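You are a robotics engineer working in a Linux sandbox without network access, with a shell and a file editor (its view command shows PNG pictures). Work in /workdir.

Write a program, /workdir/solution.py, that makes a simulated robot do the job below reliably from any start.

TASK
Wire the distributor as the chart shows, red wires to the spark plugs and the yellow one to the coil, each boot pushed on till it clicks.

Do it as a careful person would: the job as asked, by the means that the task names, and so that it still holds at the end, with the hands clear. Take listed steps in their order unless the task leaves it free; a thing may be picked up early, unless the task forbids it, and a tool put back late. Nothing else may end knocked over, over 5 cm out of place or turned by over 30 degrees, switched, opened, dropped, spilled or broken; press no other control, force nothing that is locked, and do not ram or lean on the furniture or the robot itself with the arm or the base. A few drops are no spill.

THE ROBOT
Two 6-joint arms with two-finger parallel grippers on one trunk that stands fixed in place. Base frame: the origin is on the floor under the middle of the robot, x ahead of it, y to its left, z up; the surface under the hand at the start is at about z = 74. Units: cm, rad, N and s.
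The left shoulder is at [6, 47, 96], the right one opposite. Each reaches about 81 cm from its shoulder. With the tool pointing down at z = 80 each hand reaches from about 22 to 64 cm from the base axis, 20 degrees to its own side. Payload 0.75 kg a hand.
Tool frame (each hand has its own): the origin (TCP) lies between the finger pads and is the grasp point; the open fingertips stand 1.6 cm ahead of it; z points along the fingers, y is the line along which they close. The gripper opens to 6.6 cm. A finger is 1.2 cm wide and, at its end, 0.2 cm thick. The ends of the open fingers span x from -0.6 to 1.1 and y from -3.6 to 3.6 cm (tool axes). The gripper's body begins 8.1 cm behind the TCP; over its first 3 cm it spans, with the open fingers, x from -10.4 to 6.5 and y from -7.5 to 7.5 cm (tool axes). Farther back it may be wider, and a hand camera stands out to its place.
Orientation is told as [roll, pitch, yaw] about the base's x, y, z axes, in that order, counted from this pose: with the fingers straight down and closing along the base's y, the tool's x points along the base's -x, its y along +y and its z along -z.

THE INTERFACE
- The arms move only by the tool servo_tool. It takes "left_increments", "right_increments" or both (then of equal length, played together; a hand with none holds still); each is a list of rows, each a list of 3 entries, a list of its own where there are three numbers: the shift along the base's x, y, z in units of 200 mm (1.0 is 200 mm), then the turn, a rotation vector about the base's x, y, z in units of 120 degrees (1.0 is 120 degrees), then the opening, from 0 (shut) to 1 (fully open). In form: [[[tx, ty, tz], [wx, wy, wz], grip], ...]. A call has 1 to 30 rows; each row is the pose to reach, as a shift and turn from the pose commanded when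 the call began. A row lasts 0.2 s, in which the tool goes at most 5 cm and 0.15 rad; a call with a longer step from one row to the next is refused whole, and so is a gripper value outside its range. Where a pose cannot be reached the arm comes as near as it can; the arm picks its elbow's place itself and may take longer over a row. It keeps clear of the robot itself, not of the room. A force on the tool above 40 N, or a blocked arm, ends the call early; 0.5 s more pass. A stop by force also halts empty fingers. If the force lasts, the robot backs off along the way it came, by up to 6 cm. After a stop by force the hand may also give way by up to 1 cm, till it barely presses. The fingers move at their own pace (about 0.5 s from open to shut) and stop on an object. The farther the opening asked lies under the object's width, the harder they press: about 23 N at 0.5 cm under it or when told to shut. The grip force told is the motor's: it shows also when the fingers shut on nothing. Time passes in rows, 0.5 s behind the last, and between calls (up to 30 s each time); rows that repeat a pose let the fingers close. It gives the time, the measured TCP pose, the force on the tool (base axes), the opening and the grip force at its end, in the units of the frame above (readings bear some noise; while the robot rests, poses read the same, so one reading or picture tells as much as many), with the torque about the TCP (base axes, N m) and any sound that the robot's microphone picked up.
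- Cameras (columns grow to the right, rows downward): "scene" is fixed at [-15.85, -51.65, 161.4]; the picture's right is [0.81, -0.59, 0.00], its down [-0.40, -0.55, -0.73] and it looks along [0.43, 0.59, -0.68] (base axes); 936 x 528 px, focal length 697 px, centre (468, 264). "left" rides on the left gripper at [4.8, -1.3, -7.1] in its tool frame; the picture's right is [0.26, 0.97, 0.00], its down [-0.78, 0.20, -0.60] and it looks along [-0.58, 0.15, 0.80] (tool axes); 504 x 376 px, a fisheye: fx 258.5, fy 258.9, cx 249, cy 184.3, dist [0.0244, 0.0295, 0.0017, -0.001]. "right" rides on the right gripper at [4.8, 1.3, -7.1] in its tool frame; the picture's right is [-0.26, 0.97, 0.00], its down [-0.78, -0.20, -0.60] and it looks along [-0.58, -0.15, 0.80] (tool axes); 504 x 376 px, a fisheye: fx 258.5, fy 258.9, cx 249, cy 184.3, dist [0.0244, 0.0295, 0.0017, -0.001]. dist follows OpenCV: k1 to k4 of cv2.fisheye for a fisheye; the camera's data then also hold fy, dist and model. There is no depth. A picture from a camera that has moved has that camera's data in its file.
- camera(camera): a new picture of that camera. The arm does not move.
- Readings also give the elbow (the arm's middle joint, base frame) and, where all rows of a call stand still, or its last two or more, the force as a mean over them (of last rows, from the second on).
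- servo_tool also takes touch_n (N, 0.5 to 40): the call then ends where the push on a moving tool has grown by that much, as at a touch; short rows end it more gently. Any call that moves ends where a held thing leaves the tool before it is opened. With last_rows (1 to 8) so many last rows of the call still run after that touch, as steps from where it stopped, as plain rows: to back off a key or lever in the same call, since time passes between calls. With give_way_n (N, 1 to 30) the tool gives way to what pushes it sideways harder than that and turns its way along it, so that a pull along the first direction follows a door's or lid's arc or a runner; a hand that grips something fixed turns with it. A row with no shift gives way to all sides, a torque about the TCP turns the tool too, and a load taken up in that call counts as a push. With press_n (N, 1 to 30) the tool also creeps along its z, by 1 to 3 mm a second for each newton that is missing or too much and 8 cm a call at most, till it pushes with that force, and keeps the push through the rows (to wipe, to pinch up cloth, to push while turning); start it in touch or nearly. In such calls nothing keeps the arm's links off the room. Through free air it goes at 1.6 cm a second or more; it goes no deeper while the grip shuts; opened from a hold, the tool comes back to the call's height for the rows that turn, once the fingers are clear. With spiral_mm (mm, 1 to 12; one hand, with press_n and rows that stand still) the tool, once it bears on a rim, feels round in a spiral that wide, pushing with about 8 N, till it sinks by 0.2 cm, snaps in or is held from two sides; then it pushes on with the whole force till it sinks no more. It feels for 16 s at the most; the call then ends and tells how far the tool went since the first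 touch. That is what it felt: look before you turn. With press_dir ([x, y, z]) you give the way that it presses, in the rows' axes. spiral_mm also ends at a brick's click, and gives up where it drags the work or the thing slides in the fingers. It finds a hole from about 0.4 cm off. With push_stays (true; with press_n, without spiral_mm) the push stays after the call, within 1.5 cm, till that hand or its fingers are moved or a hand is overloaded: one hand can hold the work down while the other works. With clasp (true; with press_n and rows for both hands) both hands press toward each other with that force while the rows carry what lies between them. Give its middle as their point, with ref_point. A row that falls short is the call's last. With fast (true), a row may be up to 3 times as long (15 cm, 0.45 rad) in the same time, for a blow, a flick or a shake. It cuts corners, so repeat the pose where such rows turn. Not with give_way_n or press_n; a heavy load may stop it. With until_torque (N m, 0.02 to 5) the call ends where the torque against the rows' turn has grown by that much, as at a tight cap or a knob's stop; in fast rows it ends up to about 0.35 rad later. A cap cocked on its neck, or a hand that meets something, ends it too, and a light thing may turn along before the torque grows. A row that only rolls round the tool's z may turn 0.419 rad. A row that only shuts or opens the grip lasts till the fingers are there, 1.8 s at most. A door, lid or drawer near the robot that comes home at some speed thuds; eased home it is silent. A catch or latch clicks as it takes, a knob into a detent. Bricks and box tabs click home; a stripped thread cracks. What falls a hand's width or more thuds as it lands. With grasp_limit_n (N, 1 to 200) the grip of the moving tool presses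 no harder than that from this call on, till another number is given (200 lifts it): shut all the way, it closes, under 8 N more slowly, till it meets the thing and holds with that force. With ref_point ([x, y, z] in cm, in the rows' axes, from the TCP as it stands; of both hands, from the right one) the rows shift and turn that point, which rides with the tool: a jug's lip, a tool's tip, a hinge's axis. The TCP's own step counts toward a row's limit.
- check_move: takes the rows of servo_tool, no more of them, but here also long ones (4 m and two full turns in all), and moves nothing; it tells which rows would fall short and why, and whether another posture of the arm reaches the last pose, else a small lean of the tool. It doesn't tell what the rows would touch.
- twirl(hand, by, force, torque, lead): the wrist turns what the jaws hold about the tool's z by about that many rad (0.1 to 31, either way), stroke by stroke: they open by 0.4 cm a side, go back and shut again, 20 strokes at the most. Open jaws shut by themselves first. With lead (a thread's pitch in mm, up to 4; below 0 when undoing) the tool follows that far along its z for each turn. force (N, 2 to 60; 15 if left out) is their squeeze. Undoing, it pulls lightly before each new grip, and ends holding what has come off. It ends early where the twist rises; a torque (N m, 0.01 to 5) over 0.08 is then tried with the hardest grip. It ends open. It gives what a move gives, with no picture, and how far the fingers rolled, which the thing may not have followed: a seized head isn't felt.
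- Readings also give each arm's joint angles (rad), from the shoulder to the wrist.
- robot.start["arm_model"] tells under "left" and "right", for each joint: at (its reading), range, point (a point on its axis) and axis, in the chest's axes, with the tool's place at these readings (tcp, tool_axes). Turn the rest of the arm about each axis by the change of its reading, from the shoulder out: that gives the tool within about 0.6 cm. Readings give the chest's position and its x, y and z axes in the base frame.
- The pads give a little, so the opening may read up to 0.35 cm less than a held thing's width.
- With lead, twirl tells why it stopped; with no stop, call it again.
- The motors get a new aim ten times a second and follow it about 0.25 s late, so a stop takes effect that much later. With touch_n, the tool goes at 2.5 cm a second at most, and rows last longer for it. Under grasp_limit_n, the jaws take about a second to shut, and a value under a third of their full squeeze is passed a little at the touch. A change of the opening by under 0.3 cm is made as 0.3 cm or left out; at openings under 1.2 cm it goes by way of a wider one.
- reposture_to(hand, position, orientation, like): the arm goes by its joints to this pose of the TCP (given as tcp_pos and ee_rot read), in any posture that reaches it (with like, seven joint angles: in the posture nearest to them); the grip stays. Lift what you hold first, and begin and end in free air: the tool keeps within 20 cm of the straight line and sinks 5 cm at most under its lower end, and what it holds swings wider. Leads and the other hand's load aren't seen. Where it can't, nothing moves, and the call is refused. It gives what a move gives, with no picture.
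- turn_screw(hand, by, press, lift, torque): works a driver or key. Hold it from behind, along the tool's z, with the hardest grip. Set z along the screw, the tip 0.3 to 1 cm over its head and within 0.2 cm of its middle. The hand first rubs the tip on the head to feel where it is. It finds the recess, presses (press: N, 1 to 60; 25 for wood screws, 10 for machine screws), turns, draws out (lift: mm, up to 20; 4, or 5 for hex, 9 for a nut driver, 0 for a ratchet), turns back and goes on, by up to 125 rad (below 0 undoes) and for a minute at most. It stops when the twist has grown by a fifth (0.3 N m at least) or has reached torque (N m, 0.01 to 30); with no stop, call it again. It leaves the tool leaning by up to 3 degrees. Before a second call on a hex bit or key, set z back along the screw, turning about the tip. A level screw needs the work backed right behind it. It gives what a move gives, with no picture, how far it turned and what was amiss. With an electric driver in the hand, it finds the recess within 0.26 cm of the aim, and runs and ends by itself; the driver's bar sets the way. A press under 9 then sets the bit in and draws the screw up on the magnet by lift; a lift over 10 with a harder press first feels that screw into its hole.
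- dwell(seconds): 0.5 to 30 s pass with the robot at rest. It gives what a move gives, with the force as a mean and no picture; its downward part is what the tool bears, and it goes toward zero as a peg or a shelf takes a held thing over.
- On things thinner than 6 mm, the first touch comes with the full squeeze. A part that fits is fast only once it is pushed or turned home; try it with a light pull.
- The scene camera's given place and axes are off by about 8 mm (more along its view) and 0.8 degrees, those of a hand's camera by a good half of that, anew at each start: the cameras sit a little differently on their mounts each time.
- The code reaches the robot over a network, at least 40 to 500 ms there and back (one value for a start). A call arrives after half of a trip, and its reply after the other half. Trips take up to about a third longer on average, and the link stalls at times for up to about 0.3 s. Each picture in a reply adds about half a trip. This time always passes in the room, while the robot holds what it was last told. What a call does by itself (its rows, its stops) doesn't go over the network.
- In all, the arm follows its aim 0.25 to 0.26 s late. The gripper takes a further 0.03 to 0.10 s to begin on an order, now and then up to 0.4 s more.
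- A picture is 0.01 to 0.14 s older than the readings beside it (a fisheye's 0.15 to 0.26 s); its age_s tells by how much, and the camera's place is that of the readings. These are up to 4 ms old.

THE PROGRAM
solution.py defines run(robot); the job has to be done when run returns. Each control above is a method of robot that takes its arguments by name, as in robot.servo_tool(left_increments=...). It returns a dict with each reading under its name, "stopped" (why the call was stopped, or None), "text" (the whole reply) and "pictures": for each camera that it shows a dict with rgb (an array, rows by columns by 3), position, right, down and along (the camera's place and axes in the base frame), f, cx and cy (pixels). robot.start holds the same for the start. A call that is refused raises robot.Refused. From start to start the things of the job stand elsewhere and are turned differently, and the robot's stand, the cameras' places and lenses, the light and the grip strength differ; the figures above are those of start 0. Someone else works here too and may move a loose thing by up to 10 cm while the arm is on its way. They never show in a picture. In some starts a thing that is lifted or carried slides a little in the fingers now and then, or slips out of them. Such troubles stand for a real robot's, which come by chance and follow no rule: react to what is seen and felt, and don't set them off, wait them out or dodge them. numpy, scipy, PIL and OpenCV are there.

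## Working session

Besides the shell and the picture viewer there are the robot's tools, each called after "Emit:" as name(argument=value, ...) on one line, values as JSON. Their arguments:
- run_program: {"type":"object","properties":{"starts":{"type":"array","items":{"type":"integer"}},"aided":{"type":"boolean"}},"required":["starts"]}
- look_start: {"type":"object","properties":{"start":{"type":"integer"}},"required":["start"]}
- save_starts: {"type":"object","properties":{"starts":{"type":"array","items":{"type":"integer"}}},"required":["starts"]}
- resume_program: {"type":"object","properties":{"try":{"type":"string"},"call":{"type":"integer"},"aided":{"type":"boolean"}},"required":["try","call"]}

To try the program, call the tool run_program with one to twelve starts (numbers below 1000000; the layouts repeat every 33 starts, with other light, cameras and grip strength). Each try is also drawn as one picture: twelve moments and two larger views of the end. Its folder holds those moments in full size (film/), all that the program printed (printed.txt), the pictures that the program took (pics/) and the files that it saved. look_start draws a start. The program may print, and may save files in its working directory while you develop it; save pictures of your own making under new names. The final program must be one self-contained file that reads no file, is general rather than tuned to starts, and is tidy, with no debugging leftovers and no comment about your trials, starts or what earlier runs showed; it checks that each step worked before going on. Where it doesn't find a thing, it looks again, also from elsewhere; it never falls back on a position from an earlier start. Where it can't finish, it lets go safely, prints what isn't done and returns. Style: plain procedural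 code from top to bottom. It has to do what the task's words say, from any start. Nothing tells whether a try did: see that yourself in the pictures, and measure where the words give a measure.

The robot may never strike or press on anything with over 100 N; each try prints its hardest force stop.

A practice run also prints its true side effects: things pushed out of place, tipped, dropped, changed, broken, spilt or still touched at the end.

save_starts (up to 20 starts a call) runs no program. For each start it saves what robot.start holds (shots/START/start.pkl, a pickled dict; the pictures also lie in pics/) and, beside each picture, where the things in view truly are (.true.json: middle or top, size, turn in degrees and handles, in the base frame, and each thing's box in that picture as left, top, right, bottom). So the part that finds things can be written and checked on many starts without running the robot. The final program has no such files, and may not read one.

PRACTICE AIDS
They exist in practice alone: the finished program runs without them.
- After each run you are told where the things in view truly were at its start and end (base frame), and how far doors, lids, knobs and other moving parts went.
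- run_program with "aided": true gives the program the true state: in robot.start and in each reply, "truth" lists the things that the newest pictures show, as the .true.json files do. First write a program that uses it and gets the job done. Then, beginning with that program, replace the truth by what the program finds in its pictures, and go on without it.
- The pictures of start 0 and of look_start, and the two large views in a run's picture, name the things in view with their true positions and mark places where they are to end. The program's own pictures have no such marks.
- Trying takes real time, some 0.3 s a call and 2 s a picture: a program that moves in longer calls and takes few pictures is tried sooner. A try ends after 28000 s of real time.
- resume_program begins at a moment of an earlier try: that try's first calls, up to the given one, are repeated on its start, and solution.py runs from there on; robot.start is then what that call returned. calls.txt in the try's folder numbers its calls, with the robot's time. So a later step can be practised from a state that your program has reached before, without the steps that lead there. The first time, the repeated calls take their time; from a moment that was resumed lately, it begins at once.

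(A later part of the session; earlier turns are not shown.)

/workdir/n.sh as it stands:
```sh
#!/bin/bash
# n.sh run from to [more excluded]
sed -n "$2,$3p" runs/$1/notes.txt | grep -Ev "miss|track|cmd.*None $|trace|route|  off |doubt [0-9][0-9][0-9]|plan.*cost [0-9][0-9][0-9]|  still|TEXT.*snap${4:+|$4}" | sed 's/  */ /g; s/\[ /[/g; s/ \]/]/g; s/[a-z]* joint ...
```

```bash
cd /workdir && W=200 ./n.sh 039_start350 857 1060
```

```text
=== step ['tower 1', 'plug 1'] call 326
 option [23.91 14.9 74.53 0.62 -0.78 -0.08] doubt 0.5 fit 0.99  TRUE [24.0, 15.7, 75.3] y-123 t76
 plan left [23.91 14.9 74.53 0.62 -0.78 -0.08] cost 63.4 slant 85 depth 1.0 skew -27 roll 310 gap 0.04
 option [45.59 19.95 87.39 -0.55 0.28 0.79] doubt 42.6 fit 0.80  TRUE [47.7, 14.0, 85.5] y94 t1
 plan left [45.59 19.95 87.39 -0.55 0.28 0.79] cost 30.1 slant 63 depth 0.7 roll 210 gap 0.83
 plan left [45.59 19.95 87.39 -0.55 0.28 0.79] cost 9.6 slant 40 depth 1.0 roll 310 gap 1.18
 plan left [45.59 19.95 87.39 -0.55 0.28 0.79] cost 30.5 slant 55 depth 1.0 roll 310 gap 1.02
 option [44.46 22.14 88.05 -0.65 0.28 0.71] doubt 58.3 fit 0.73  TRUE [47.7, 14.0, 85.5] y94 t1
 option [46.14 19.23 86.69 0.4 -0.86 -0.33] doubt 61.3 fit 0.70  TRUE [47.7, 14.0, 85.5] y94 t1
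 option [50.18 24.6 88.43 0.36 -0.49 -0.8] doubt 75.7 fit 0.66  TRUE [47.7, 14.0, 85.5] y94 t1
 plan left [45.59 19.95 87.39 -0.55 0.28 0.79] cost 9.6 slant 40 depth 1.0 roll 310 gap 1.18
 moved? [(([42.79, 21.49, 89.82, 0.13, 0.11, 0.38]), 723), (([41.98, 24.93, 89.36, 0.05, -0.19, 0.28]), 956)] TRUE [47.7, 14.0, 85.5] y94 t1
=== step ['tower 1', 'plug 1'] call 339
 option [23.34 16.99 74.07 0.79 -0.59 0.16] doubt 0.7 fit 0.96  TRUE [24.0, 15.7, 75.3] y-123 t76
 plan left [23.34 16.99 74.07 0.79 -0.59 0.16] cost 68.4 slant 85 depth 1.0 skew 27 roll 310 gap 0.01
 option [45.52 17.3 89.29 -0.85 0.47 0.23] doubt 48.1 fit 0.74  TRUE [47.7, 14.0, 85.5] y94 t1
 plan left [45.52 17.3 89.29 -0.85 0.47 0.23] cost 33.8 slant 40 depth 1.0 roll 20 gap 1.79
 plan left [45.52 17.3 89.29 -0.85 0.47 0.23] cost 6.8 slant 40 depth 1.0 roll 310 gap 1.75
 plan left [45.52 17.3 89.29 -0.85 0.47 0.23] cost 20.9 slant 55 depth 0.3 roll 280 gap 1.32
 option [44.11 18.37 89.21 -0.93 0.36 0.11] doubt 62.0 fit 0.72  TRUE [47.7, 14.0, 85.5] y94 t1
 plan left [45.52 17.3 89.29 -0.85 0.47 0.23] cost 6.8 slant 40 depth 1.0 roll 310 gap 1.75
 moved? [(([39.7 , 24. , 90.15, -0.14, -0.34, -0.11]), 1285), (([39.8 , 23.76, 90.44, -0.01, -0.24, 0.01]), 1225), (([40.83, 5.08, 96.54, 0.15, 0.85, -0.12]), 489), (([43.98, 7.01, 95.06, -0.02, 1.1 ,
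=== step ['tower 1', 'plug 1'] call 354
 option [24.35 16.26 76.01 0.29 -0.9 -0.32] doubt 0.6 fit 0.90  TRUE [24.0, 15.7, 75.3] y-123 t76
 plan left [24.35 16.26 76.01 0.29 -0.9 -0.32] cost 56.4 slant 85 depth 1.0 skew -14 roll 300 gap 0.09
 option [24.23 15.92 75.83 0.52 -0.83 -0.22] doubt 0.6 fit 0.99  TRUE [24.0, 15.7, 75.3] y-123 t76
 plan left [24.23 15.92 75.83 0.52 -0.83 -0.22] cost 63.0 slant 85 depth 1.0 skew -27 roll 310 gap 0.04
 option [24.08 15.67 75.58 0.7 -0.6 0.38] doubt 0.6 fit 0.98  TRUE [24.0, 15.7, 75.3] y-123 t76
 plan left [24.08 15.67 75.58 0.7 -0.6 0.38] cost 80.0 slant 85 depth 1.0 skew -27 roll 300 gap -0.17
 option [51.76 -4.88 90. -0.79 0.62 -0.] doubt 73.4 fit 0.75  TRUE [47.7, -2.0, 85.5] y-33 t2
 option [48.27 -0.05 82.03 -0.73 0.46 -0.51] doubt 66.7 fit 0.76  TRUE [47.5, 0.1, 82.9] y-113 t101
 option [47.43 0.24 83.52 -0.85 0.47 0.22] doubt 58.1 fit 0.82  TRUE [47.5, 0.1, 82.9] y-113 t101
 option [58.79 13.1 76.66 -0.94 -0.17 0.28] doubt 15.7 fit 0.76  TRUE [47.7, 14.0, 85.5] y94 t1
 option [59.28 3.01 82.75 -0.66 0.67 0.35] doubt 81.2 fit 0.75  TRUE [47.5, 0.1, 82.9] y-113 t101
 option [44.5 -9.36 75.88 0.54 0.64 -0.55] doubt 61.6 fit 0.63  TRUE [47.5, 0.1, 82.9] y-113 t101
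 plan right [44.5 -9.36 75.88 0.54 0.64 -0.55] cost 28.2 slant 100 depth 1.0 skew 27 roll 80 gap 0.49
=== step ['tower 1', 'plug 1'] call 375
 option [23.99 15.95 75.48 0.12 -0.85 -0.51] doubt 7.3 fit 0.81  TRUE [24.0, 15.7, 75.3] y-123 t76
 plan left [23.99 15.95 75.48 0.12 -0.85 -0.51] cost 76.7 slant 100 depth 1.0 skew -27 roll 90 gap -0.11
```

```bash
cd /workdir && cat src/p5.py src/p7.py
```

```text
# ------------------------------------------------------------------ planning

EACH = np.arange(36)
SPINS = np.radians(10 * EACH)
READY_WIDTH, HOLD_WIDTH, RELEASE_WIDTH = 3.4, 1.6, 2.9
GRIP_SPOT = 1.45  # from the boot's mouth
FINGERTIP = np.array([0.8, 0, 1.6])  # the corner that is nearest to the mouth
SQUEEZES = [(0, 0), (0, -0.45), (0, 0.45), (-0.24, 0), (0.24, 0), (-0.47, 0), (0.47, 0)]  # skew and offset
STANDOFF = 6.0
GOOD_ENOUGH, OUT_OF_QUESTION = 13, 45


def backed(T, distance):
    return T @ shift([0, 0, -distance])


def strain(joints):
    """The cost of working near a joint's limit, or with the elbow or wrist nearly straight."""
    return (150 * np.maximum(0.1 - joint_room(joints), 0) + 6 * np.maximum(0.85 - joints[..., 2], 0)
            + 6 * np.maximum(0.45 - joints[..., 4], 0))


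def seat_costs(job, hand, held, step):
    """The cost of seating held boots, and the joint angles, for each spin about the post."""
    post = step["post"]
    tools = post_pose(job, post) @ pose(about(2, SPINS), 0 * UP) @ invert(held)[..., None, :, :]
    joints, balls = joints_for(job, hand, shift(4 * UP) @ tools), hand_balls(hand, RELEASE_WIDTH)
    gap = clearance(job, np.stack([tools, backed(tools, 2)]), balls, solids(job, post)).min(0)
    gap = np.minimum(gap, clearance(job, tools, hand_balls(hand, HOLD_WIDTH)[12:], solids(job, post)))
    cost = strain(joints) + strain(joints_for(job, hand, tools))
    cost += 4 * np.maximum(0.4 - clearance(job, tools, balls, cables(job, post)), 0) ** 2
    return cost + 3 * np.maximum(1.2 - gap, 0) ** 2 + 60 * np.maximum(0.25 - gap, 0), joints


def twist_costs(job, hand, step, start, end):
    """The cost of carrying a second end between joint angles: it should neither twist its cable nor cross it."""
    path = start[..., None, :] + np.linspace(0, 1, 6)[:, None] * (end - start)[..., None, :]
    across = np.unwrap(heading_of(forward(job[hand], path)[..., :3, 1])) - job["values"][3]
    hangs = job["seated"][step["other"]]
    swing = wrap(heading_of(np.subtract(POSTS[step["post"]], POSTS[step["other"]])) - hangs)
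    turn, first = across[..., -1] - across[..., 0], wrap(across[..., 0] + np.pi / 2 - hangs)
    off_rear = np.maximum(np.abs(first), np.abs(first + turn - swing))
    return ((turn - 2 * swing) / 1.2) ** 2 + 10 * np.maximum(off_rear - 2.1, 0)


def raised(job, post, spin, spot, lean):
    """A first end in the air beside the engine, leaning to the side to which its cable is to fall."""
    mouth = spot + np.multiply(POSTS[post], [1, 0, 1])
    return engine_pose(job["values"]) @ pose(about(2, spin) @ about(1, lean), mouth)


def swing_costs(job, hand, step, held, start, spins):
    """The cost of raising a first end to these spins: tipped the wrong way, its cable falls round the hand."""
    boots = raised(job, step["post"], SPINS[spins], np.array([0, 30 * SIDE[hand], 16]), 0.55)
    midway = forward(job[hand], 0.55 * start + 0.45 * joints_for(job, hand, boots @ invert(held)))
    return step["hang"][spins] + 60 * np.maximum((midway[..., 2, :3] * held[..., :3, 0]).sum(-1) - 0.25, 0)


def spin_costs(job, hand, held, step, start):
    """The cost of each spin about the post for a boot that was gripped at these joint angles."""
    cost, joints = seat_costs(job, hand, held, step)
    if step["other"] in job["seated"]:
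        cost += twist_costs(job, hand, step, start, joints)
    else:
        cost += swing_costs(job, hand, step, held, start, EACH)
    return cost + 0.3 * length(joints - job[hand]["joints"])


def resting_pose(boot):
    return boot_pose(*np.split((laid_down(boot)[0] if boot["lies"] else propped_up(boot))["state"], 2), boot["bow"])


def by_engine(job, boot):
    """Whether a boot lies so near the engine that a short pull outward may make room to grip it."""
    return boot["lies"] and abs(boot["state"][1] - job["values"][1]) < 26 and job["searches"] < 4


def ends_on(job, wire):
    return sum(post in job["seated"] for post in wire[1:3])


def misgivings(job, boot, step):
    """The cost of taking a boot for a step; it is high if it may be none, or belong to another wire."""
    middle, axis = np.split(boot["state"], 2)
    states = [ends_on(job, wire) for wire in WIRES if wire[0] == step["colour"]]
    cost = 180 * max(0.85 - boot["fit"], 0) + 12 * sum(length(middle - point) < 3 for point in job["shunned"])
    if step["other"] not in job["seated"]:
        out = SIDE[step["side"]] * (middle[1] - job["values"][1])
        unsure = 100 if 1 in states else 6 + 12 * np.sqrt(np.trace(boot["doubt"][:3, :3]))
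        return cost + 0.1 * abs(out) + 20 * (out < 0) + unsure * (not boot["lies"])
    reach = middle_of(post_pose(job, step["other"])) - middle
    cost += 10 * max(length(reach) - 29 - 1.5 * np.sqrt(boot["doubt"][2, 2]), 0)
    if 0 in states:
        cost += 100 * boot["lies"] + 3 * max(TABLE + 5 - middle[2], 0)
    return cost + min(6, 14 * length(axis[:2])) * (1 - unit(reach[:2]) @ unit(axis[:2]))


def overhang(held):
    """How far the fingertips reach past a held boot's mouth, where they would land on the post's shoulder."""
    return ((held[..., :3, 3] - FINGERTIP) * held[..., :3, 2]).sum(-1)


def hold(slant, depth, spare, skew, aside):
    """A boot between the fingers: at a slant to them, near their tips, out of square and off centre.

    Its mouth stands out from them by at least `spare`.  A boot that is gripped out of square slides
    toward its mouth, so the grip begins nearer to that.
    """
    spot = pose(about(1, slant + np.pi) @ about(0, skew), np.stack(np.broadcast_arrays(0.2, aside, depth), -1))
    along = np.maximum(GRIP_SPOT, overhang(spot) + spare) - skew ** 2
    return spot @ shift(-along[..., None] * UP)


def sequel_costs(job, hand, step, helds, joints):
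    """The cost of what follows each grasp: seating the boot with its cable on the right side."""
    seating, there = seat_costs(job, hand, helds[:, 0, 0], step)
    start, end = joints[..., None, :], there[:, None, None]
    if step["other"] in job["seated"]:
        cable = twist_costs(job, hand, step, start, end)
    else:
        cable = swing_costs(job, hand, step, helds[:, :1, :, None], start, np.add.outer(EACH, EACH) % len(EACH))
    return (seating[:, None, None] + cable + 0.3 * length(end - start)).min(-1)


def plan_grasp(job, hand, boot, step):
    """The best grasp of a boot for a step: its cost, and the boot's pose in the hand before and after gripping.

    A step without a post only lays the wire out elsewhere.
    """
    slants = [40, 47, 55, 63] if step["post"] else [55, 70, 85, 100]
    spares = [0.35] if boot["lies"] or boot["state"][2] > TABLE + 4.5 else [0.35, 1.0]
    slant, depth, spare = grid(np.radians(slants), [0.3, 0.7, 1.02], spares).T[..., None]
    skew, aside = np.transpose(SQUEEZES if boot["lies"] else SQUEEZES[:1])
    spins = pose(about(2, SPINS), 0 * UP)
    before, after = (hold(slant, depth, spare, k * skew, k * aside)[:, :, None] @ spins for k in (1, 0))
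    tools = resting_pose(boot) @ invert(before)
    sunk = shift(boot["lies"] * (job["values"][2] + BOOT_RADIUS - middle_of(resting_pose(boot))[2]) * UP)
    joints = joints_for(job, hand, backed(tools, STANDOFF))
    cost = strain(joints) + strain(joints_for(job, hand, tools)) + 0.1 * length(joints - job[hand]["joints"])
    cost += (depth + 3 * np.abs(slant - 0.85) + 4 * (spare - spares[0]))[..., None]
    cost += (6 * np.abs(skew) + 8 * np.abs(aside))[..., None]
    if step["post"]:
        cost += sequel_costs(job, hand, step, after, joints)
    else:
        cost += 20 if by_engine(job, boot) or not boot["lies"] else 30
    if step["post"] and step["other"] not in job["seated"] and not boot["lies"]:
        cost += 30 * np.maximum(-before[..., 2, 0] - 0.3, 0)
    for failed in job["failed"]:
        alike = np.einsum("...ij,ij", tools[..., :3, :3], failed[:3, :3]) > 2.85
        cost += (length(tools[..., :3, 3] - failed[:3, 3]) < 2.5) * (2 + 6 * alike)
    fair = cost <= max(OUT_OF_QUESTION, cost.min())
    tools, cost = tools[fair], cost[fair]
    gap = clearance(job, sunk @ np.stack([tools, backed(tools, 3)]), hand_balls(hand, READY_WIDTH), solids(job)).min(0)
    cost += 2 * np.maximum(1.1 - gap, 0) + 80 * np.maximum(0.4 - gap, 0)
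    way_in, arches = np.stack([tools, backed(tools, STANDOFF)]), cables(job, step["other"])
    cost += 3 * np.maximum(0.5 - clearance(job, way_in, hand_balls(hand, FULL_WIDTH), arches).min(0), 0) ** 2
    cost += 4 * np.maximum(1 - clearance(job, tools, hand_balls(hand, FULL_WIDTH)[:12], solids(job)), 0)
    if step["other"] in job["seated"]:
        cable, body = tether(resting_pose(boot), post_pose(job, step["other"])), hand_balls(hand, FULL_WIDTH)[:12]
        apart = length(place(tools, body[:, :3])[:, :, None] - cable) - body[:, 3:]
        cost += 8 * np.maximum(0.6 - apart.min((1, 2)), 0)
    if boot["lies"]:
        tips = place(invert(boot["view"]["pose"]) @ tools, grid([-0.5, 0.2, 0.9], [-2.1, -1.6, 1.6, 2.1], [1.4]))
        pixels = project(boot["view"], tips)
        cost += 12 * sum(sample(coverage(boot["view"], colour), pixels).mean(-1) for colour in ("red", "yellow"))
    best = cost.argmin()
    k = np.argwhere(fair)[best]; "fit" in boot and note("  plan", hand, boot["state"], "cost %.1f slant %.0f depth %.1f skew %.0f aside %.1f roll %d gap %.2f" % (cost[best], np.degrees(slant[k[0], 0]), depth[k[0], 0], np.degrees(skew[k[1]]), aside[k[1]], k[2] * 10, gap[best]))  # dev
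    return cost[best], before[fair][best], after[fair][best]


def hands_for(point):
    return [hand for hand in HANDS if SIDE[hand] * point[1] > -20]


def failed_hangs(job, step):
    return [(post, spin) for post, spin in job["hung"] if post in (step["post"], step["other"])]


def hang_costs(job, step):
    """For each spin of a first end, the cost of what follows: the wire should hang clear, and be easy to finish.

    Directions that failed are avoided, and a wire that failed twice is taken to sag down to the table.
    """
    post, other, costs, failed = step["post"], step["other"], [], failed_hangs(job, step)
    across = heading_of(np.subtract(POSTS[other], POSTS[post]))
    for spin in SPINS[::2]:
        cable = dangling(post_pose(job, post) @ pose(about(2, spin) @ about(1, 0.5 * (len(failed) > 1)), 0 * UP))
        cable[-1, 2] = max(cable[-1, 2], TABLE + 2.5)
        gaps = room_at(job, cable, solids(job, post) + cables(job))
        cost = 3 * np.maximum([1, 2, 2, 2, 4] - gaps, 0).sum() + wrap(across - spin) ** 2
        if cost < OUT_OF_QUESTION:
            boot = {"state": np.r_[cable[-1], 0.87 * UP - 0.5 * level(spin)], "lies": False, "bow": -UP}
            supposed = dict(job, seated={**job["seated"], post: spin}, failed=[])
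            second = dict(step, post=other, other=post)
            cost += min(plan_grasp(supposed, hand, boot, second)[0] for hand in hands_for(cable[-1]))
        costs.append(min(cost, OUT_OF_QUESTION))
    shun = sum(6 * np.maximum(1 - np.abs(wrap(SPINS - spin)) / 0.6, 0) for name, spin in failed if name == post)
    weights = np.exp(-0.5 * (wrap(SPINS[:, None] - SPINS[::2]) / 0.3) ** 2)
    return weights @ costs / weights.sum(1) + shun


# ----------------------------------------------------------------------- job

MOST_TRIES = 18
CALIBRATION_VIEWS = np.radians([(-15, 52, -30), (-90, 58, 90), (-45, 45, 120), (-90, 45, -60), (-120, 45, 120)])
# Round the post from where a second end should hang, and round that place for a low view from the side.
HANG_VIEWS = np.array([(0, 0), (0.6, 0), (-0.6, 0), (0, 1), (0, -1), (1.2, 0), (-1.2, 0), (2, 0), (-2, 0), (3, 0)])


def on_engine(job, x, y, z):
    return (engine_pose(job["values"]) @ [x, y, z, 1])[:3]


def find_engine(job):
    """Looks with the scene camera, then with the hands from high up, till the engine is found."""
    for camera, y in (("scene", 0), ("left", 12), ("right", 0), ("left", 0), ("right", 12)):
        if camera in HANDS:
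            lookout = gazing(job, camera, np.array([42, y, 80]), 38, -0.5 * SIDE[camera], 0.3)
            follow(job, camera, inverse(job[camera], lookout))
        view = view_of(job, camera, job["robot"].camera(camera=camera)["pictures"][camera])
        search_engine(job, view)
        found = calibrate(job, view)
        note("engine", camera, found, job["values"][:4]); record(job, dict(view, pose=camera_pose(job, view, job["values"])))  # dev
        if camera in HANDS:
            follow(job, camera, inverse(job[camera], rest_pose(camera)))
        if found:
            return True
    return False


def calibrate_arm(job, hand):
    make_room(job, hand)
    for angles in CALIBRATION_VIEWS * [SIDE[hand], 1, SIDE[hand]]:
        T = gazing(job, hand, on_engine(job, 5, 0, 8), 26, *angles)
        gap = clearance(job, T, hand_balls(hand, FULL_WIDTH), solids(job))
        if joint_room(joints_for(job, hand, T)) > 0 and gap > 2.5:
            travel(job, hand, T)
            look(job, hand)


def lookouts(job, step):
    """Places to look for a boot, the likeliest first, each with a heading and a pitch for the camera.

    They change from search to search, since the fingers hide a part of each view.
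    """
    places = [(np.r_[point[:2], TABLE + 5], 0, 0.15) for point in job["lost"]]
    if step["other"] in job["seated"]:
        for turn, sideways in HANG_VIEWS + [job["seated"][step["other"]], 0]:
            x, y, _ = POSTS[step["other"]] + HANG * level(turn)
            places.append((on_engine(job, x, y, 6), turn + np.pi + sideways, 0.95 if sideways else 0.55))
    else:
        for side, (x, y) in product(SIDE[step["side"]] * np.array([1, -1]), [(4, 21), (2, 35), (-6, 27)]):
            places.append((on_engine(job, x, side * y, 0), -side * np.pi / 2, 0.15))
    places += [(on_engine(job, x, 0, 6), 0, 0.15) for x in (-8, 8, 24)]
    aside = 5 * min(job["searches"], 1) * level(2.4 * job["searches"])
    return [(target + aside, heading + 0.1 * aside[1], pitch) for target, heading, pitch in places]


def choose_boot(job, steps):
    """Looks round for the boot to take next; returns the hand, the boot and the step for it, or None."""
    second = steps[0]["other"] in job["seated"]
    best, earlier, lowest = None, [], 25 + 4 * len(failed_hangs(job, steps[0])) if second else 70
    steps = steps if second else [*steps, dict(steps[0], post=None)]
    for tried, (target, heading, pitch) in enumerate(lookouts(job, steps[0])):
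        looker = "left" if target[1] > 3 else "right"
        blobs = free_boots(job, look_at(job, looker, target, 32, heading, pitch), steps[0]["colour"])
        for fits in blobs:
            boot, supposed = settled(fits, second), dict(job, seated=dict(job["seated"]))
            if second or not boot["lies"]:
                boot = settled(narrowed(fits, earlier), second)
            doubt = misgivings(job, boot, steps[0])
            note("  option", boot["state"], "doubt %.1f" % doubt, "fit %.2f" % boot["fit"], "bow", boot["bow"], true_near(boot["state"][:3]))  # dev
            note_hang(supposed, boot, steps[0])
            if doubt < 10:
                note_hang(job, boot, steps[0])
            for hand, step in product(hands_for(boot["state"]), steps):
                if doubt < lowest:
                    cost = plan_grasp(supposed, hand, boot, step)[0] + 2 * (hand != looker)
                    if cost < min(lowest - doubt, OUT_OF_QUESTION):
                        best, lowest = (hand, boot, step), cost + doubt
        if lowest < GOOD_ENOUGH + 14 * tried and best:
            break
        earlier += [s for fits in blobs for s in fits if s["fit"] > 0.8]
    return best


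def put_on(job, hand, held, step):
    """Seats a held boot, or else takes it back to where it hung or lay; then lets go."""
    origin = tool_pose(job, hand)
    seated = seat(job, hand, held, step)
    if not seated and holding(job, hand):
        job["failed"].append(origin)
        if origin[2, 3] < TABLE + 2.5 or (step["other"] in job["seated"] and not job["pops"]):
            travel(job, hand, shift(0.6 * UP) @ origin, held, step["other"])
        else:
            put_down(job, hand, held)
    job["lost"] = [] if holding(job, hand) else [tool_pose(job, hand)[:3, 3]]
    let_go(job, hand)
    note("=== result", step["post"], seated, "lost" * len(job["lost"]))  # dev
    look(job, "scene")  # dev


def fit_end(job, steps):
    """One attempt to find, pick and seat a boot; returns whether a boot was found."""
    note("=== step", [step["post"] for step in steps], "call", CALLS[0])  # dev
    choice = choose_boot(job, steps)
    if choice is None:
        return False
    hand, boot, step = choice
    held = pick(job, hand, boot, step)
    if held is not None and step["post"]:
        put_on(job, hand, held, step)
    elif held is not None:
        if by_engine(job, boot):
            pull_clear(job, hand)
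        else:
            put_down(job, hand, held)
        let_go(job, hand)
        note("=== result", "aside" if by_engine(job, boot) else "down", "True")  # dev
        look(job, "scene")  # dev
    return True


def reseat(job, wire, post):
    """Grips the boot on a post again; returns whether it got hold of it.

    A loose boot is pushed home.  A seated one is taken off and seated otherwise, for its wire to hang within reach.
    """
    note("=== step rehang", [post], "call", CALLS[0])  # dev
    loose = post not in job["seated"]
    stands = pose(about(2, job["placed" if loose else "seated"][post]), POSTS[post] + 0.5 * loose * UP)
    there = engine_pose(job["values"]) @ stands
    boot = {"state": np.r_[middle_of(there), UP], "lies": False, "bow": there[:3, 0]}
    bare = dict(job, seated={name: spin for name, spin in job["seated"].items() if name != post})
    steps = [step for step in next_steps(bare, wire) if step["post"] == post or not loose]
    plans = [(hand, step, *plan_grasp(bare, hand, boot, step)) for hand in hands_for(boot["state"]) for step in steps]
    hand, step, cost, *grasp = min(plans, key=lambda plan: plan[2] + 8 * (plan[0] != wire[3]))
    note("  plan", hand, step["post"], "cost %.1f" % cost, "loose" * loose)  # dev
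    held = grip_on_post(job, hand, stands, step["colour"], *grasp) if cost < OUT_OF_QUESTION else None
    if held is not None and not loose:
        held = pull_off(job, hand, post, step["colour"], held)
    if held is not None:
        job["failed"], job["shunned"] = [], []
        put_on(job, hand, held, step)
    return held is not None


def boot_shows(job, view, post, colour):
    """The share of a seated boot's silhouette that has its colour, or None if it is out of sight."""
    eye = invert(post_pose(job, post)) @ view["pose"]
    points = grid([-0.55, 0, 0.55], [0.6, 1.2, 1.8, 2.4]) @ [unit(np.cross(UP, eye[:3, 3])), UP]
    pixels, offsets = project(view, place(invert(eye), points)), points - eye[:3, 3]
    own, other = (sample(coverage(view, c), pixels) for c in (colour, "yellow" if colour == "red" else "red"))
    clear = cast(ENGINE, eye[:3, 3] + POSTS[post], unit(offsets))[0] > length(offsets) - 1
    clear &= inside(view, pixels, 8) & ((other < 0.8) | (own > 0.8))
    return np.mean(own[clear] > (0.8 if colour == "red" else 0.4)) if view["tracked"] and clear.sum() > 5 else None


def check_boots(job):
    """Looks at the engine from both sides, and forgets the boots that are off their posts.

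    A boot that was placed on a post and still shows there, but doesn't count as seated, is loose.
    """
    views = [look_at(job, hand, on_engine(job, 5, 0, 13), 26, -0.8 * SIDE[hand], 0.75) for hand in HANDS]
    shares = {}
    for colour, *ends, _ in WIRES:
        for post in set(ends) & set(job["placed"]):
            seen = [boot_shows(job, view, post, colour) for view in views]
            shares[post] = min([share for share in seen if share is not None], default=0.85)
    note("=== check", job["pops"], {k: round(float(v), 2) for k, v in shares.items()})  # dev
    for rank, post in enumerate(sorted(job["seated"], key=shares.get)):
        if shares[post] < (0.9 if rank < job["pops"] else 0.2):
            del job["seated"][post]
    for post, share in shares.items():
        if post not in job["seated"] and share < 0.65:
            del job["placed"][post]
    job["pops"] = 0


def next_steps(job, wire):
    """The ways to go on with a wire: its second end, or either end first."""
    colour, tower, end, side = wire
    steps = [{"colour": colour, "post": post, "other": other, "side": side}
             for post, other in ((tower, end), (end, tower)) if post not in job["seated"]]
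    if len(steps) == 1:
        return steps
    hangs = np.array([hang_costs(job, step) for step in steps])
    return [dict(step, hang=hang) for step, hang in zip(steps, hangs - hangs.min())]


def wire_up(job):
    """Fits one end after the other, always finishing a wire before beginning the next."""
    tries, stage = dict.fromkeys(WIRES, 0), None
    while True:
        if job["pops"] or len(job["placed"]) > len(job["seated"]) or len(job["seated"]) == len(POSTS):
            check_boots(job)
        wires = [wire for wire in WIRES if ends_on(job, wire) < 2 and tries[wire] < MOST_TRIES]
        if not wires:
            return
        wire = max(wires, key=lambda wire: ends_on(job, wire))
        if stage != (wire, set(job["seated"])):
            stage, steps = (wire, set(job["seated"])), next_steps(job, wire)
            job.update(failed=[], shunned=[], lost=[], searches=0)
        loose = [step["post"] for step in steps if step["post"] in job["placed"]]
        found = any(reseat(job, wire, post) for post in loose) or fit_end(job, steps)
        job["searches"] += 1
        tries[wire] += 1 if found else 3
        if ends_on(job, wire) == 1 and tries[wire] < MOST_TRIES and (not found or len(job["failed"]) > 2):
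            check_boots(job)
            if stage == (wire, set(job["seated"])):
                post = steps[0]["other"]
                job["hung"].append((post, job["seated"][post]))
                reseat(job, wire, post)


def run(robot):
    job = new_job(robot)
    try:
        for hand in HANDS:
            follow(job, hand, inverse(job[hand], rest_pose(hand)), 1.0)
        if find_engine(job):
            for hand in HANDS:
                calibrate_arm(job, hand)
            wire_up(job)
            for hand in HANDS:
                park(job, hand)
        else:
            print("The engine was not found.")
    except robot.Refused as refusal:
        print("A move was refused:", refusal)
        for hand in HANDS:
            set_grip(job, hand, FULL_WIDTH)
    for post in POSTS:
        if post not in job["seated"]:
            print("Not done: no boot on the", post)
```

```bash
cd /workdir && cat src/p6.py
```

```text
# ------------------------------------------------------------------- actions

def rest_pose(hand):
    return pose(tool_axes(0, 0.2), [33, 47 * SIDE[hand], 108])


def park(job, hand):
    if length(tool_pose(job, hand)[:3, 3] - rest_pose(hand)[:3, 3]) > 5:
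        travel(job, hand, rest_pose(hand))


def make_room(job, hand):
    park(job, "left" if hand == "right" else "right")


def look_at(job, hand, target, distance, heading, pitch):
    """Looks at a place from as near to the given direction as the arm allows."""
    turn, lean, farther = grid(np.arange(-1.5, 1.6, 0.25), np.arange(0, 1.2, 0.15), [-4, 0, 5, 10]).T
    tools = gazing(job, hand, target, distance + farther, heading + turn, lean)
    cost = strain(joints_for(job, hand, tools)) + 2 * np.abs(turn) + 3 * np.abs(lean - pitch) + 0.2 * np.abs(farther)
    cost += 5 * np.maximum(4 - clearance(job, tools, hand_balls(hand, FULL_WIDTH), solids(job) + cables(job)), 0)
    sights = target + np.linspace(0.1, 0.8, 8)[:, None] * (place(tools, job[hand]["mount"][None, :3, 3]) - target)
    cost += 2 * np.maximum(3 - prism_distance(sights - TABLE * UP, ROBOT_STAND), 0).max(-1)
    make_room(job, hand)
    if cost.min() < OUT_OF_QUESTION:
        travel(job, hand, tools[cost.argmin()])
    return look(job, hand)


def set_grip(job, hand, width):
    command(job, hand, [job[hand]["aim"]] * 2, width / FULL_WIDTH)


def holding(job, hand):
    return job[hand]["grip"] == 0 and 1.25 < job[hand]["width"] < 2.1


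def let_go(job, hand):
    set_grip(job, hand, RELEASE_WIDTH)
    slide(job, hand, backed(tool_pose(job, hand), STANDOFF), 0.6)


def free_boots(job, view, colour):
    """The boots in a view that are on no post, each as the list of what it may be."""
    eye = view["pose"][:3, 3]
    taken = np.array([post_pose(job, post)[:3, 3] + z * UP for post in job["seated"] for z in (1, 2.5, 4, 5.5)])
    taken = taken.reshape(-1, 3) - eye

    def free(boot):
        offset = boot["state"][:3] - eye
        in_line = length(np.cross(taken, unit(offset))) < 1.4
        as_far = np.abs(np.log(length(taken) / length(offset))) < (0.25 if boot["fit"] > 0.85 else 0.55)
        return not np.any(in_line & as_far)

    return [fits for fits in sightings(job, view, colour) if free(fits[0])]


def settled(fits, hanging):
    """Settles on what a blob is: whether it lies or hangs, and the side to which its cable will fall."""
    flat = min(fits, key=lambda s: laid_down(s)[1])
    lying, surprise = laid_down(flat)
    if surprise > 12 or (hanging and flat["state"][2] > TABLE + 2):
        return dict(max(fits, key=lambda s: s["fit"] + 0.3 * s["state"][5]), lies=False, bow=-UP)
    aside = np.cross(UP, lying["state"][3:])
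    side = np.sign((trace_cable(lying, 12)[-1] - lying["state"][:3]) @ aside)
    return dict(flat, lies=True, bow=side * aside - 0.32 * UP)


def see_again(job, hand, boot):
    """Looks at a boot anew; returns it (or None), and whether it is where it was."""
    view = look(job, hand)
    blobs = free_boots(job, view, boot["colour"])
    matches = [merged(s, boot) for fits in [*blobs, refits(view, boot)] for s in fits]
    if matches and min(surprise for _, surprise in matches) < 25:
        again, surprise = min(matches, key=lambda match: match[1] - 20 * match[0]["fit"])
        note("  again", again["state"], "surprise %.1f fit %.2f lying %.1f" % (surprise, again["fit"], laid_down(again)[1]), true_near(again["state"][:3]))  # dev
        if boot["lies"] == (laid_down(again)[1] < 12):
            return dict(again, bow=boot["bow"], lies=boot["lies"], fit=max(again["fit"], boot["fit"])), True
        return settled([again], False), False
    near = [fits for fits in blobs if length(fits[0]["state"][:3] - boot["state"][:3]) < 3.5]
    note("  moved?", [(s["state"], round(x)) for s, x in matches], true_near(boot["state"][:3]))  # dev
    if not near:
        return None, False
    again = settled(near[0], not boot["lies"])
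    same = again["lies"] == boot["lies"] and again["state"][3:] @ boot["state"][3:] > 0.9
    return dict(again, bow=boot["bow"]) if same else again, False


def boot_in_hand(job, hand, colour, held, known=True):
    """Measures how the boot sits between the fingers; returns that pose and how well it fits.

    A known pose is given up only for one that suits the picture clearly better.
    """
    view = look(job, hand)
    to_camera = invert(camera_mount(job, hand, job["values"]))
    tool = view["pose"] @ to_camera
    best = fit_boot(view, colour, to_camera @ held, 0.015, 0.04) if known else None
    grip, to_beat = shift((held @ [0, 0, GRIP_SPOT, 1])[:3]), max(best["fit"] + 0.2, 0.7) if best else 0.65 * known
    note("  still", best and round(best["fit"], 2))  # dev
    for pivot, slip in ((0, 0), (0.35, 0), (-0.35, 0), (0, 0.9), (0, -0.9), (0.7, 0), (-0.7, 0)):
        if best and best["fit"] > 0.78:
            break
        guess = grip @ nudge([0, pivot, 0, 0, 0, 0]) @ invert(grip) @ held @ shift(slip * UP)
        boot = fit_boot(view, colour, to_camera @ guess, 0.15, 0.4)
        score = boot["fit"] - 0.3 * length(boot["state"][3:] - (tool @ held)[:3, 2]) if boot else 0
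        if score > to_beat:
            best, to_beat = boot, score + 0.05
    if best is None:
        note("  held: not seen")  # dev
        return held, 0
    held = invert(tool) @ boot_pose(best["state"][:3], best["state"][3:], (tool @ held)[:3, 0])
    note("  held mouth", held[:3, 3], "axis", held[:3, 2], "fit %.2f w %.2f" % (best["fit"], job[hand]["width"]), "world", best["state"], true_near(best["state"][:3]))  # dev
    return held, best["fit"]


def grip_boot(job, hand, colour, held):
    """Shuts the fingers; returns the boot's pose in them if they hold its thick part, else None."""
    set_grip(job, hand, 0)
    if not holding(job, hand):
        return None
    held, fit = boot_in_hand(job, hand, colour, held, known=False)
    along = (0.2 - held[0, 3]) / held[0, 2]
    return held if fit > 0 and 0.5 < along < 2.7 and (held @ [0, 0, along, 1])[2] < 1.5 else None


def note_hang(job, boot, step):
    """Notes the direction in which a second end truly hangs from its post."""
    if step["other"] in job["seated"]:
        job["seated"][step["other"]] = heading_of(invert(post_pose(job, step["other"])) @ [*boot["state"][:3], 1])


def awkward(job, hand, held, planned, step):
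    """Whether a boot has come to sit in the fingers so that it is much harder to seat than was planned."""
    costs = [spin_costs(job, hand, T, step, job[hand]["joints"]).min() for T in (held, planned) if step["post"]]
    note("  grip costs", np.array(costs))  # dev
    return bool(costs) and (costs[0] > costs[1] + 6 or overhang(held) > 0.05)


def pick(job, hand, boot, step):
    """Homes in on a boot and grips it; returns its pose in the hand, or None."""
    make_room(job, hand)
    spot, steady, closer = boot["state"][:3], False, 0
    for turn in range(14):
        if not steady or turn == 1:
            if closer:
                slide(job, hand, backed(tool_pose(job, hand), STANDOFF), 0.6)
            note_hang(job, boot, step)
            cost, before, after = plan_grasp(job, hand, boot, step)
            closer = 0
        goal = resting_pose(boot) @ invert(before)
        off = nudge_of(invert(tool_pose(job, hand)) @ goal)
        note("  off", off)  # dev
        if cost > OUT_OF_QUESTION:
            job["shunned"].append(spot)
            break
        if closer and length(off[:3]) < 0.15 and length(off[3:] / [0.35, 0.3, 0.15]) < 0.7 + 0.3 * closer:
            held = grip_boot(job, hand, boot["colour"], after)
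            if held is None:
                break
            if turn > 8 or not awkward(job, hand, held, after, step):
                return held
            squared = tool_pose(job, hand) @ held
            boot, steady = dict(boot, state=np.r_[middle_of(squared), squared[:3, 2]]), False
            set_grip(job, hand, READY_WIDTH)
            continue
        if turn and length(off[:3]) < 0.35 and length(off[3:5]) < 2.5 and off[5] < STANDOFF + 3:
            if not closer:
                set_grip(job, hand, READY_WIDTH)
            closer += 1
            arrived = slide(job, hand, goal, 0.5)
        else:
            closer, arrived = 0, travel(job, hand, backed(goal, STANDOFF))
        again, steady = see_again(job, hand, boot)
        if not closer and (again is None or misgivings(job, again, step) > 50):
            job["shunned"].append(spot)
            break
        if not arrived:
            break
        boot, steady = again or boot, steady or again is None
    job["failed"].append(goal)
    if closer:
        let_go(job, hand)
    return None


def lift(job, hand, height):
    """Draws a boot straight up; its coming free may stop the hand once."""
    goal = shift(height * UP) @ tool_pose(job, hand)
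    if not slide(job, hand, goal, 0.3) and job["pops"]:
        slide(job, hand, goal, 0.3)


def grip_on_post(job, hand, boot, colour, before, after):
    """Grips a boot that stands on a post, at this pose in the engine's frame; returns its pose in the hand, or None."""
    def grasp(distance):
        return backed(engine_pose(job["values"]) @ boot @ invert(before), distance)

    make_room(job, hand)
    job["failed"].append(grasp(0))
    if not travel(job, hand, grasp(STANDOFF)):
        return None
    set_grip(job, hand, READY_WIDTH)
    arrived = all(look(job, hand) and slide(job, hand, grasp(distance), 0.5) for distance in (STANDOFF, 3, 0, 0))
    held = grip_boot(job, hand, colour, after) if arrived else None
    if held is None:
        let_go(job, hand)
    return held


def pull_off(job, hand, post, colour, held):
    """Pulls a gripped boot off its post; returns its pose in the hand, or None."""
    lift(job, hand, 5)
    if job["pops"]:
        job["pops"] -= 1
        del job["seated"][post], job["placed"][post]
        held = boot_in_hand(job, hand, colour, held, known=False)[0]
        if holding(job, hand):
            return held
    let_go(job, hand)
    return None


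def pull_clear(job, hand):
    """Lays a boot that was just gripped down again, a little farther from the engine."""
    here = tool_pose(job, hand)
    out = 4 * np.sign(here[1, 3] - job["values"][1])
    for y, z in ((0.3 * out, 1.5), (out, 1.5), (out, 0.1)):
        slide(job, hand, shift([0, y, z]) @ here, 0.5)


def put_down(job, hand, held):
    """Lifts a wire by the boot that is held, and draws it out on the table beside the engine."""
    held = boot_pose(middle_of(held), held[:3, 2], UP)
    x, y, spin = grid([-4, 2, 8, 14], SIDE[hand] * np.array([26, 31]), SPINS[::2]).T
    low = engine_pose(job["values"]) @ pose(about(2, spin) @ about(1, 1.4), np.c_[x, y, np.full(len(x), 1.8)])
    tools = np.stack([shift(12 * level(spin) + 24 * UP) @ low, low]) @ invert(held)
    cost = strain(joints_for(job, hand, tools)).sum(0) + 3 * snag(job, low) - 6 * np.cos(spin) + 0.1 * x
    cost += 3 * np.maximum(1 - clearance(job, tools, hand_balls(hand, RELEASE_WIDTH), solids(job)), 0).sum(0)
    k = cost.argmin(); note("  put down", x[k], y[k], np.degrees(spin[k]), "cost %.1f" % cost[k])  # dev
    for goal in (shift(17 * UP) @ tool_pose(job, hand), *tools[:, cost.argmin()]):
        if holding(job, hand):
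            travel(job, hand, goal, held)


def push_home(job, hand):
    """Pushes straight down in steps of some newtons till it clicks, and eases off."""
    arm = job[hand]
    here = tool_pose(job, hand)[:3, 3]  # dev
    step = pressing(arm, 3)
    for _ in range(10):
        reply = command(job, hand, [arm["aim"] + step])
        note("   push", tool_pose(job, hand)[:3, 3] - here, reply[hand + "_contact_force"], true_near(here))  # dev
        if job["clicks"] or not reply["played"] or reply[hand + "_contact_force"][2] > 31:
            break
    command(job, hand, np.linspace(arm["aim"], eased(arm), 5)[1:])


def grip_higher(job, hand, held):
    """Grips a boot that is nearly home anew, farther from its mouth; returns its pose in the hand."""
    boot = tool_pose(job, hand) @ held
    set_grip(job, hand, HOLD_WIDTH + 0.7)
    slide(job, hand, shift((overhang(held) + 0.5) * UP) @ tool_pose(job, hand), 0.3)
    set_grip(job, hand, 0)
    note("  higher", overhang(held), overhang(invert(tool_pose(job, hand)) @ boot))  # dev
    return invert(tool_pose(job, hand)) @ boot


def stand_upright(job, hand, held, step, spin):
    """Raises a first end beside the engine, and leans it to the side to which its cable is to swing."""
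    x, y, z, lean = grid([0, 6, -5], SIDE[hand] * np.array([30, 36, 23, 16]), [16, 22, 12], [0.55, 0.3]).T
    boots = raised(job, step["post"], spin, np.c_[x, y, z], lean)
    tools = boots @ invert(held)
    cost = strain(joints_for(job, hand, tools)) + snag(job, boots) - 10 * lean
    cost += 0.05 * np.abs(x) + 0.3 * np.abs(np.abs(y) - 32) + 0.1 * np.abs(z - 16)
    cost += 3 * np.maximum(3 - clearance(job, tools, hand_balls(hand, HOLD_WIDTH), solids(job) + cables(job)), 0)
    k = cost.argmin(); note("  upright", x[k], y[k], z[k], lean[k], "cost %.1f snag %.1f" % (cost[k], snag(job, boots)[k]))  # dev
    if travel(job, hand, tools[cost.argmin()], held):
        listen(job, job["robot"].dwell(seconds=1.5))


def seat(job, hand, held, step):
    """Carries a held boot to its post and pushes it on; returns whether it clicked."""
    post, anchored, origin = step["post"], step["other"] in job["seated"], job[hand]["joints"]
    planned, spin, pushes, blocks, height, bias = None, None, 0, 0, np.inf, np.zeros(3)

    def over(height):
        return post_pose(job, post) @ pose(about(2, spin), bias + height * UP) @ invert(held)

    def on_post(held):
        return shift(-bias) @ invert(post_pose(job, post)) @ tool_pose(job, hand) @ held

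    job["clicks"] = 0
    if length(on_post(held)[:3, 3]) < 1:
        push_home(job, hand)
        boot = on_post(boot_in_hand(job, hand, step["colour"], held)[0])
        note("  already on", boot[:3, 3], job["clicks"])  # dev
        if job["clicks"] or boot[2, 3] < 0.2:
            job["seated"][post] = job["placed"][post] = heading_of(boot[:3, 0])
            return True
        lift(job, hand, 4)
    for _ in range(24):
        if planned is None or (height > 2.1 and length(nudge_of(invert(planned) @ held) * [3, 3, 0, 1, 1, 1]) > 0.7):
            cost = spin_costs(job, hand, held, step, origin)
            note("  seat", post, "spin %.0f cost %.1f" % (np.degrees(SPINS[cost.argmin()]), cost.min()))  # dev
            if cost.min() > OUT_OF_QUESTION:
                return False
            if spin is None and not anchored:
                stand_upright(job, hand, held, step, SPINS[cost.argmin()])
                look(job, "scene")  # dev
            spin, planned, height = SPINS[cost.argmin()], held, 4.2
            if holding(job, hand) and not travel(job, hand, over(height), held, step["other"]):
                if length(tool_pose(job, hand)[:3, 3] - over(height)[:3, 3]) > 3:
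                    return False
        if not holding(job, hand) or job["pops"]:
            return False
        job["placed"][post] = spin
        seen, fit = boot_in_hand(job, hand, step["colour"], held)
        if fit > 0.5:
            held = seen
        boot = on_post(held)
        aside, height, lean = length(boot[:2, 3]), boot[2, 3], length(boot[:2, 2])
        note("  over", boot[:3, 3], "lean", boot[:2, 2])  # dev
        if aside > 4:
            planned = None
            continue
        if height < 1.7 and aside < 0.25 and lean < 0.25:
            slide(job, hand, over(0.4), 0.3)
            push_home(job, hand)
            seen, fit = boot_in_hand(job, hand, step["colour"], held)
            mouth, pushes, planned = on_post(seen)[:3, 3], pushes + 1, None
            if not job["clicks"] and fit > 0.6 and mouth[2] < 1.1 and length(mouth[:2]) < 0.5:
                bias = bias + 0.7 * mouth * [1, 1, 0]
                held = grip_higher(job, hand, seen) if mouth[2] < overhang(seen) + 0.3 else seen
            if job["clicks"]:
                note("  home", mouth)  # dev
                job["seated"][post] = spin
                return True
            note("  stuck", mouth, "bias", bias)  # dev
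            goal = shift(3.2 * UP) @ tool_pose(job, hand)
        elif height < 2.0:
            goal = shift((2.6 - height) * UP) @ tool_pose(job, hand)
        elif aside > 0.7 or lean > 0.17:
            goal = over(3.4)
        else:
            goal = over(1.2 if height < 3 and aside < 0.2 else 2.5)
        height += goal[2, 3] - tool_pose(job, hand)[2, 3]
        blocks += not slide(job, hand, goal, 0.4)
        if pushes == 3 or blocks == 5:
            break
    return False
```

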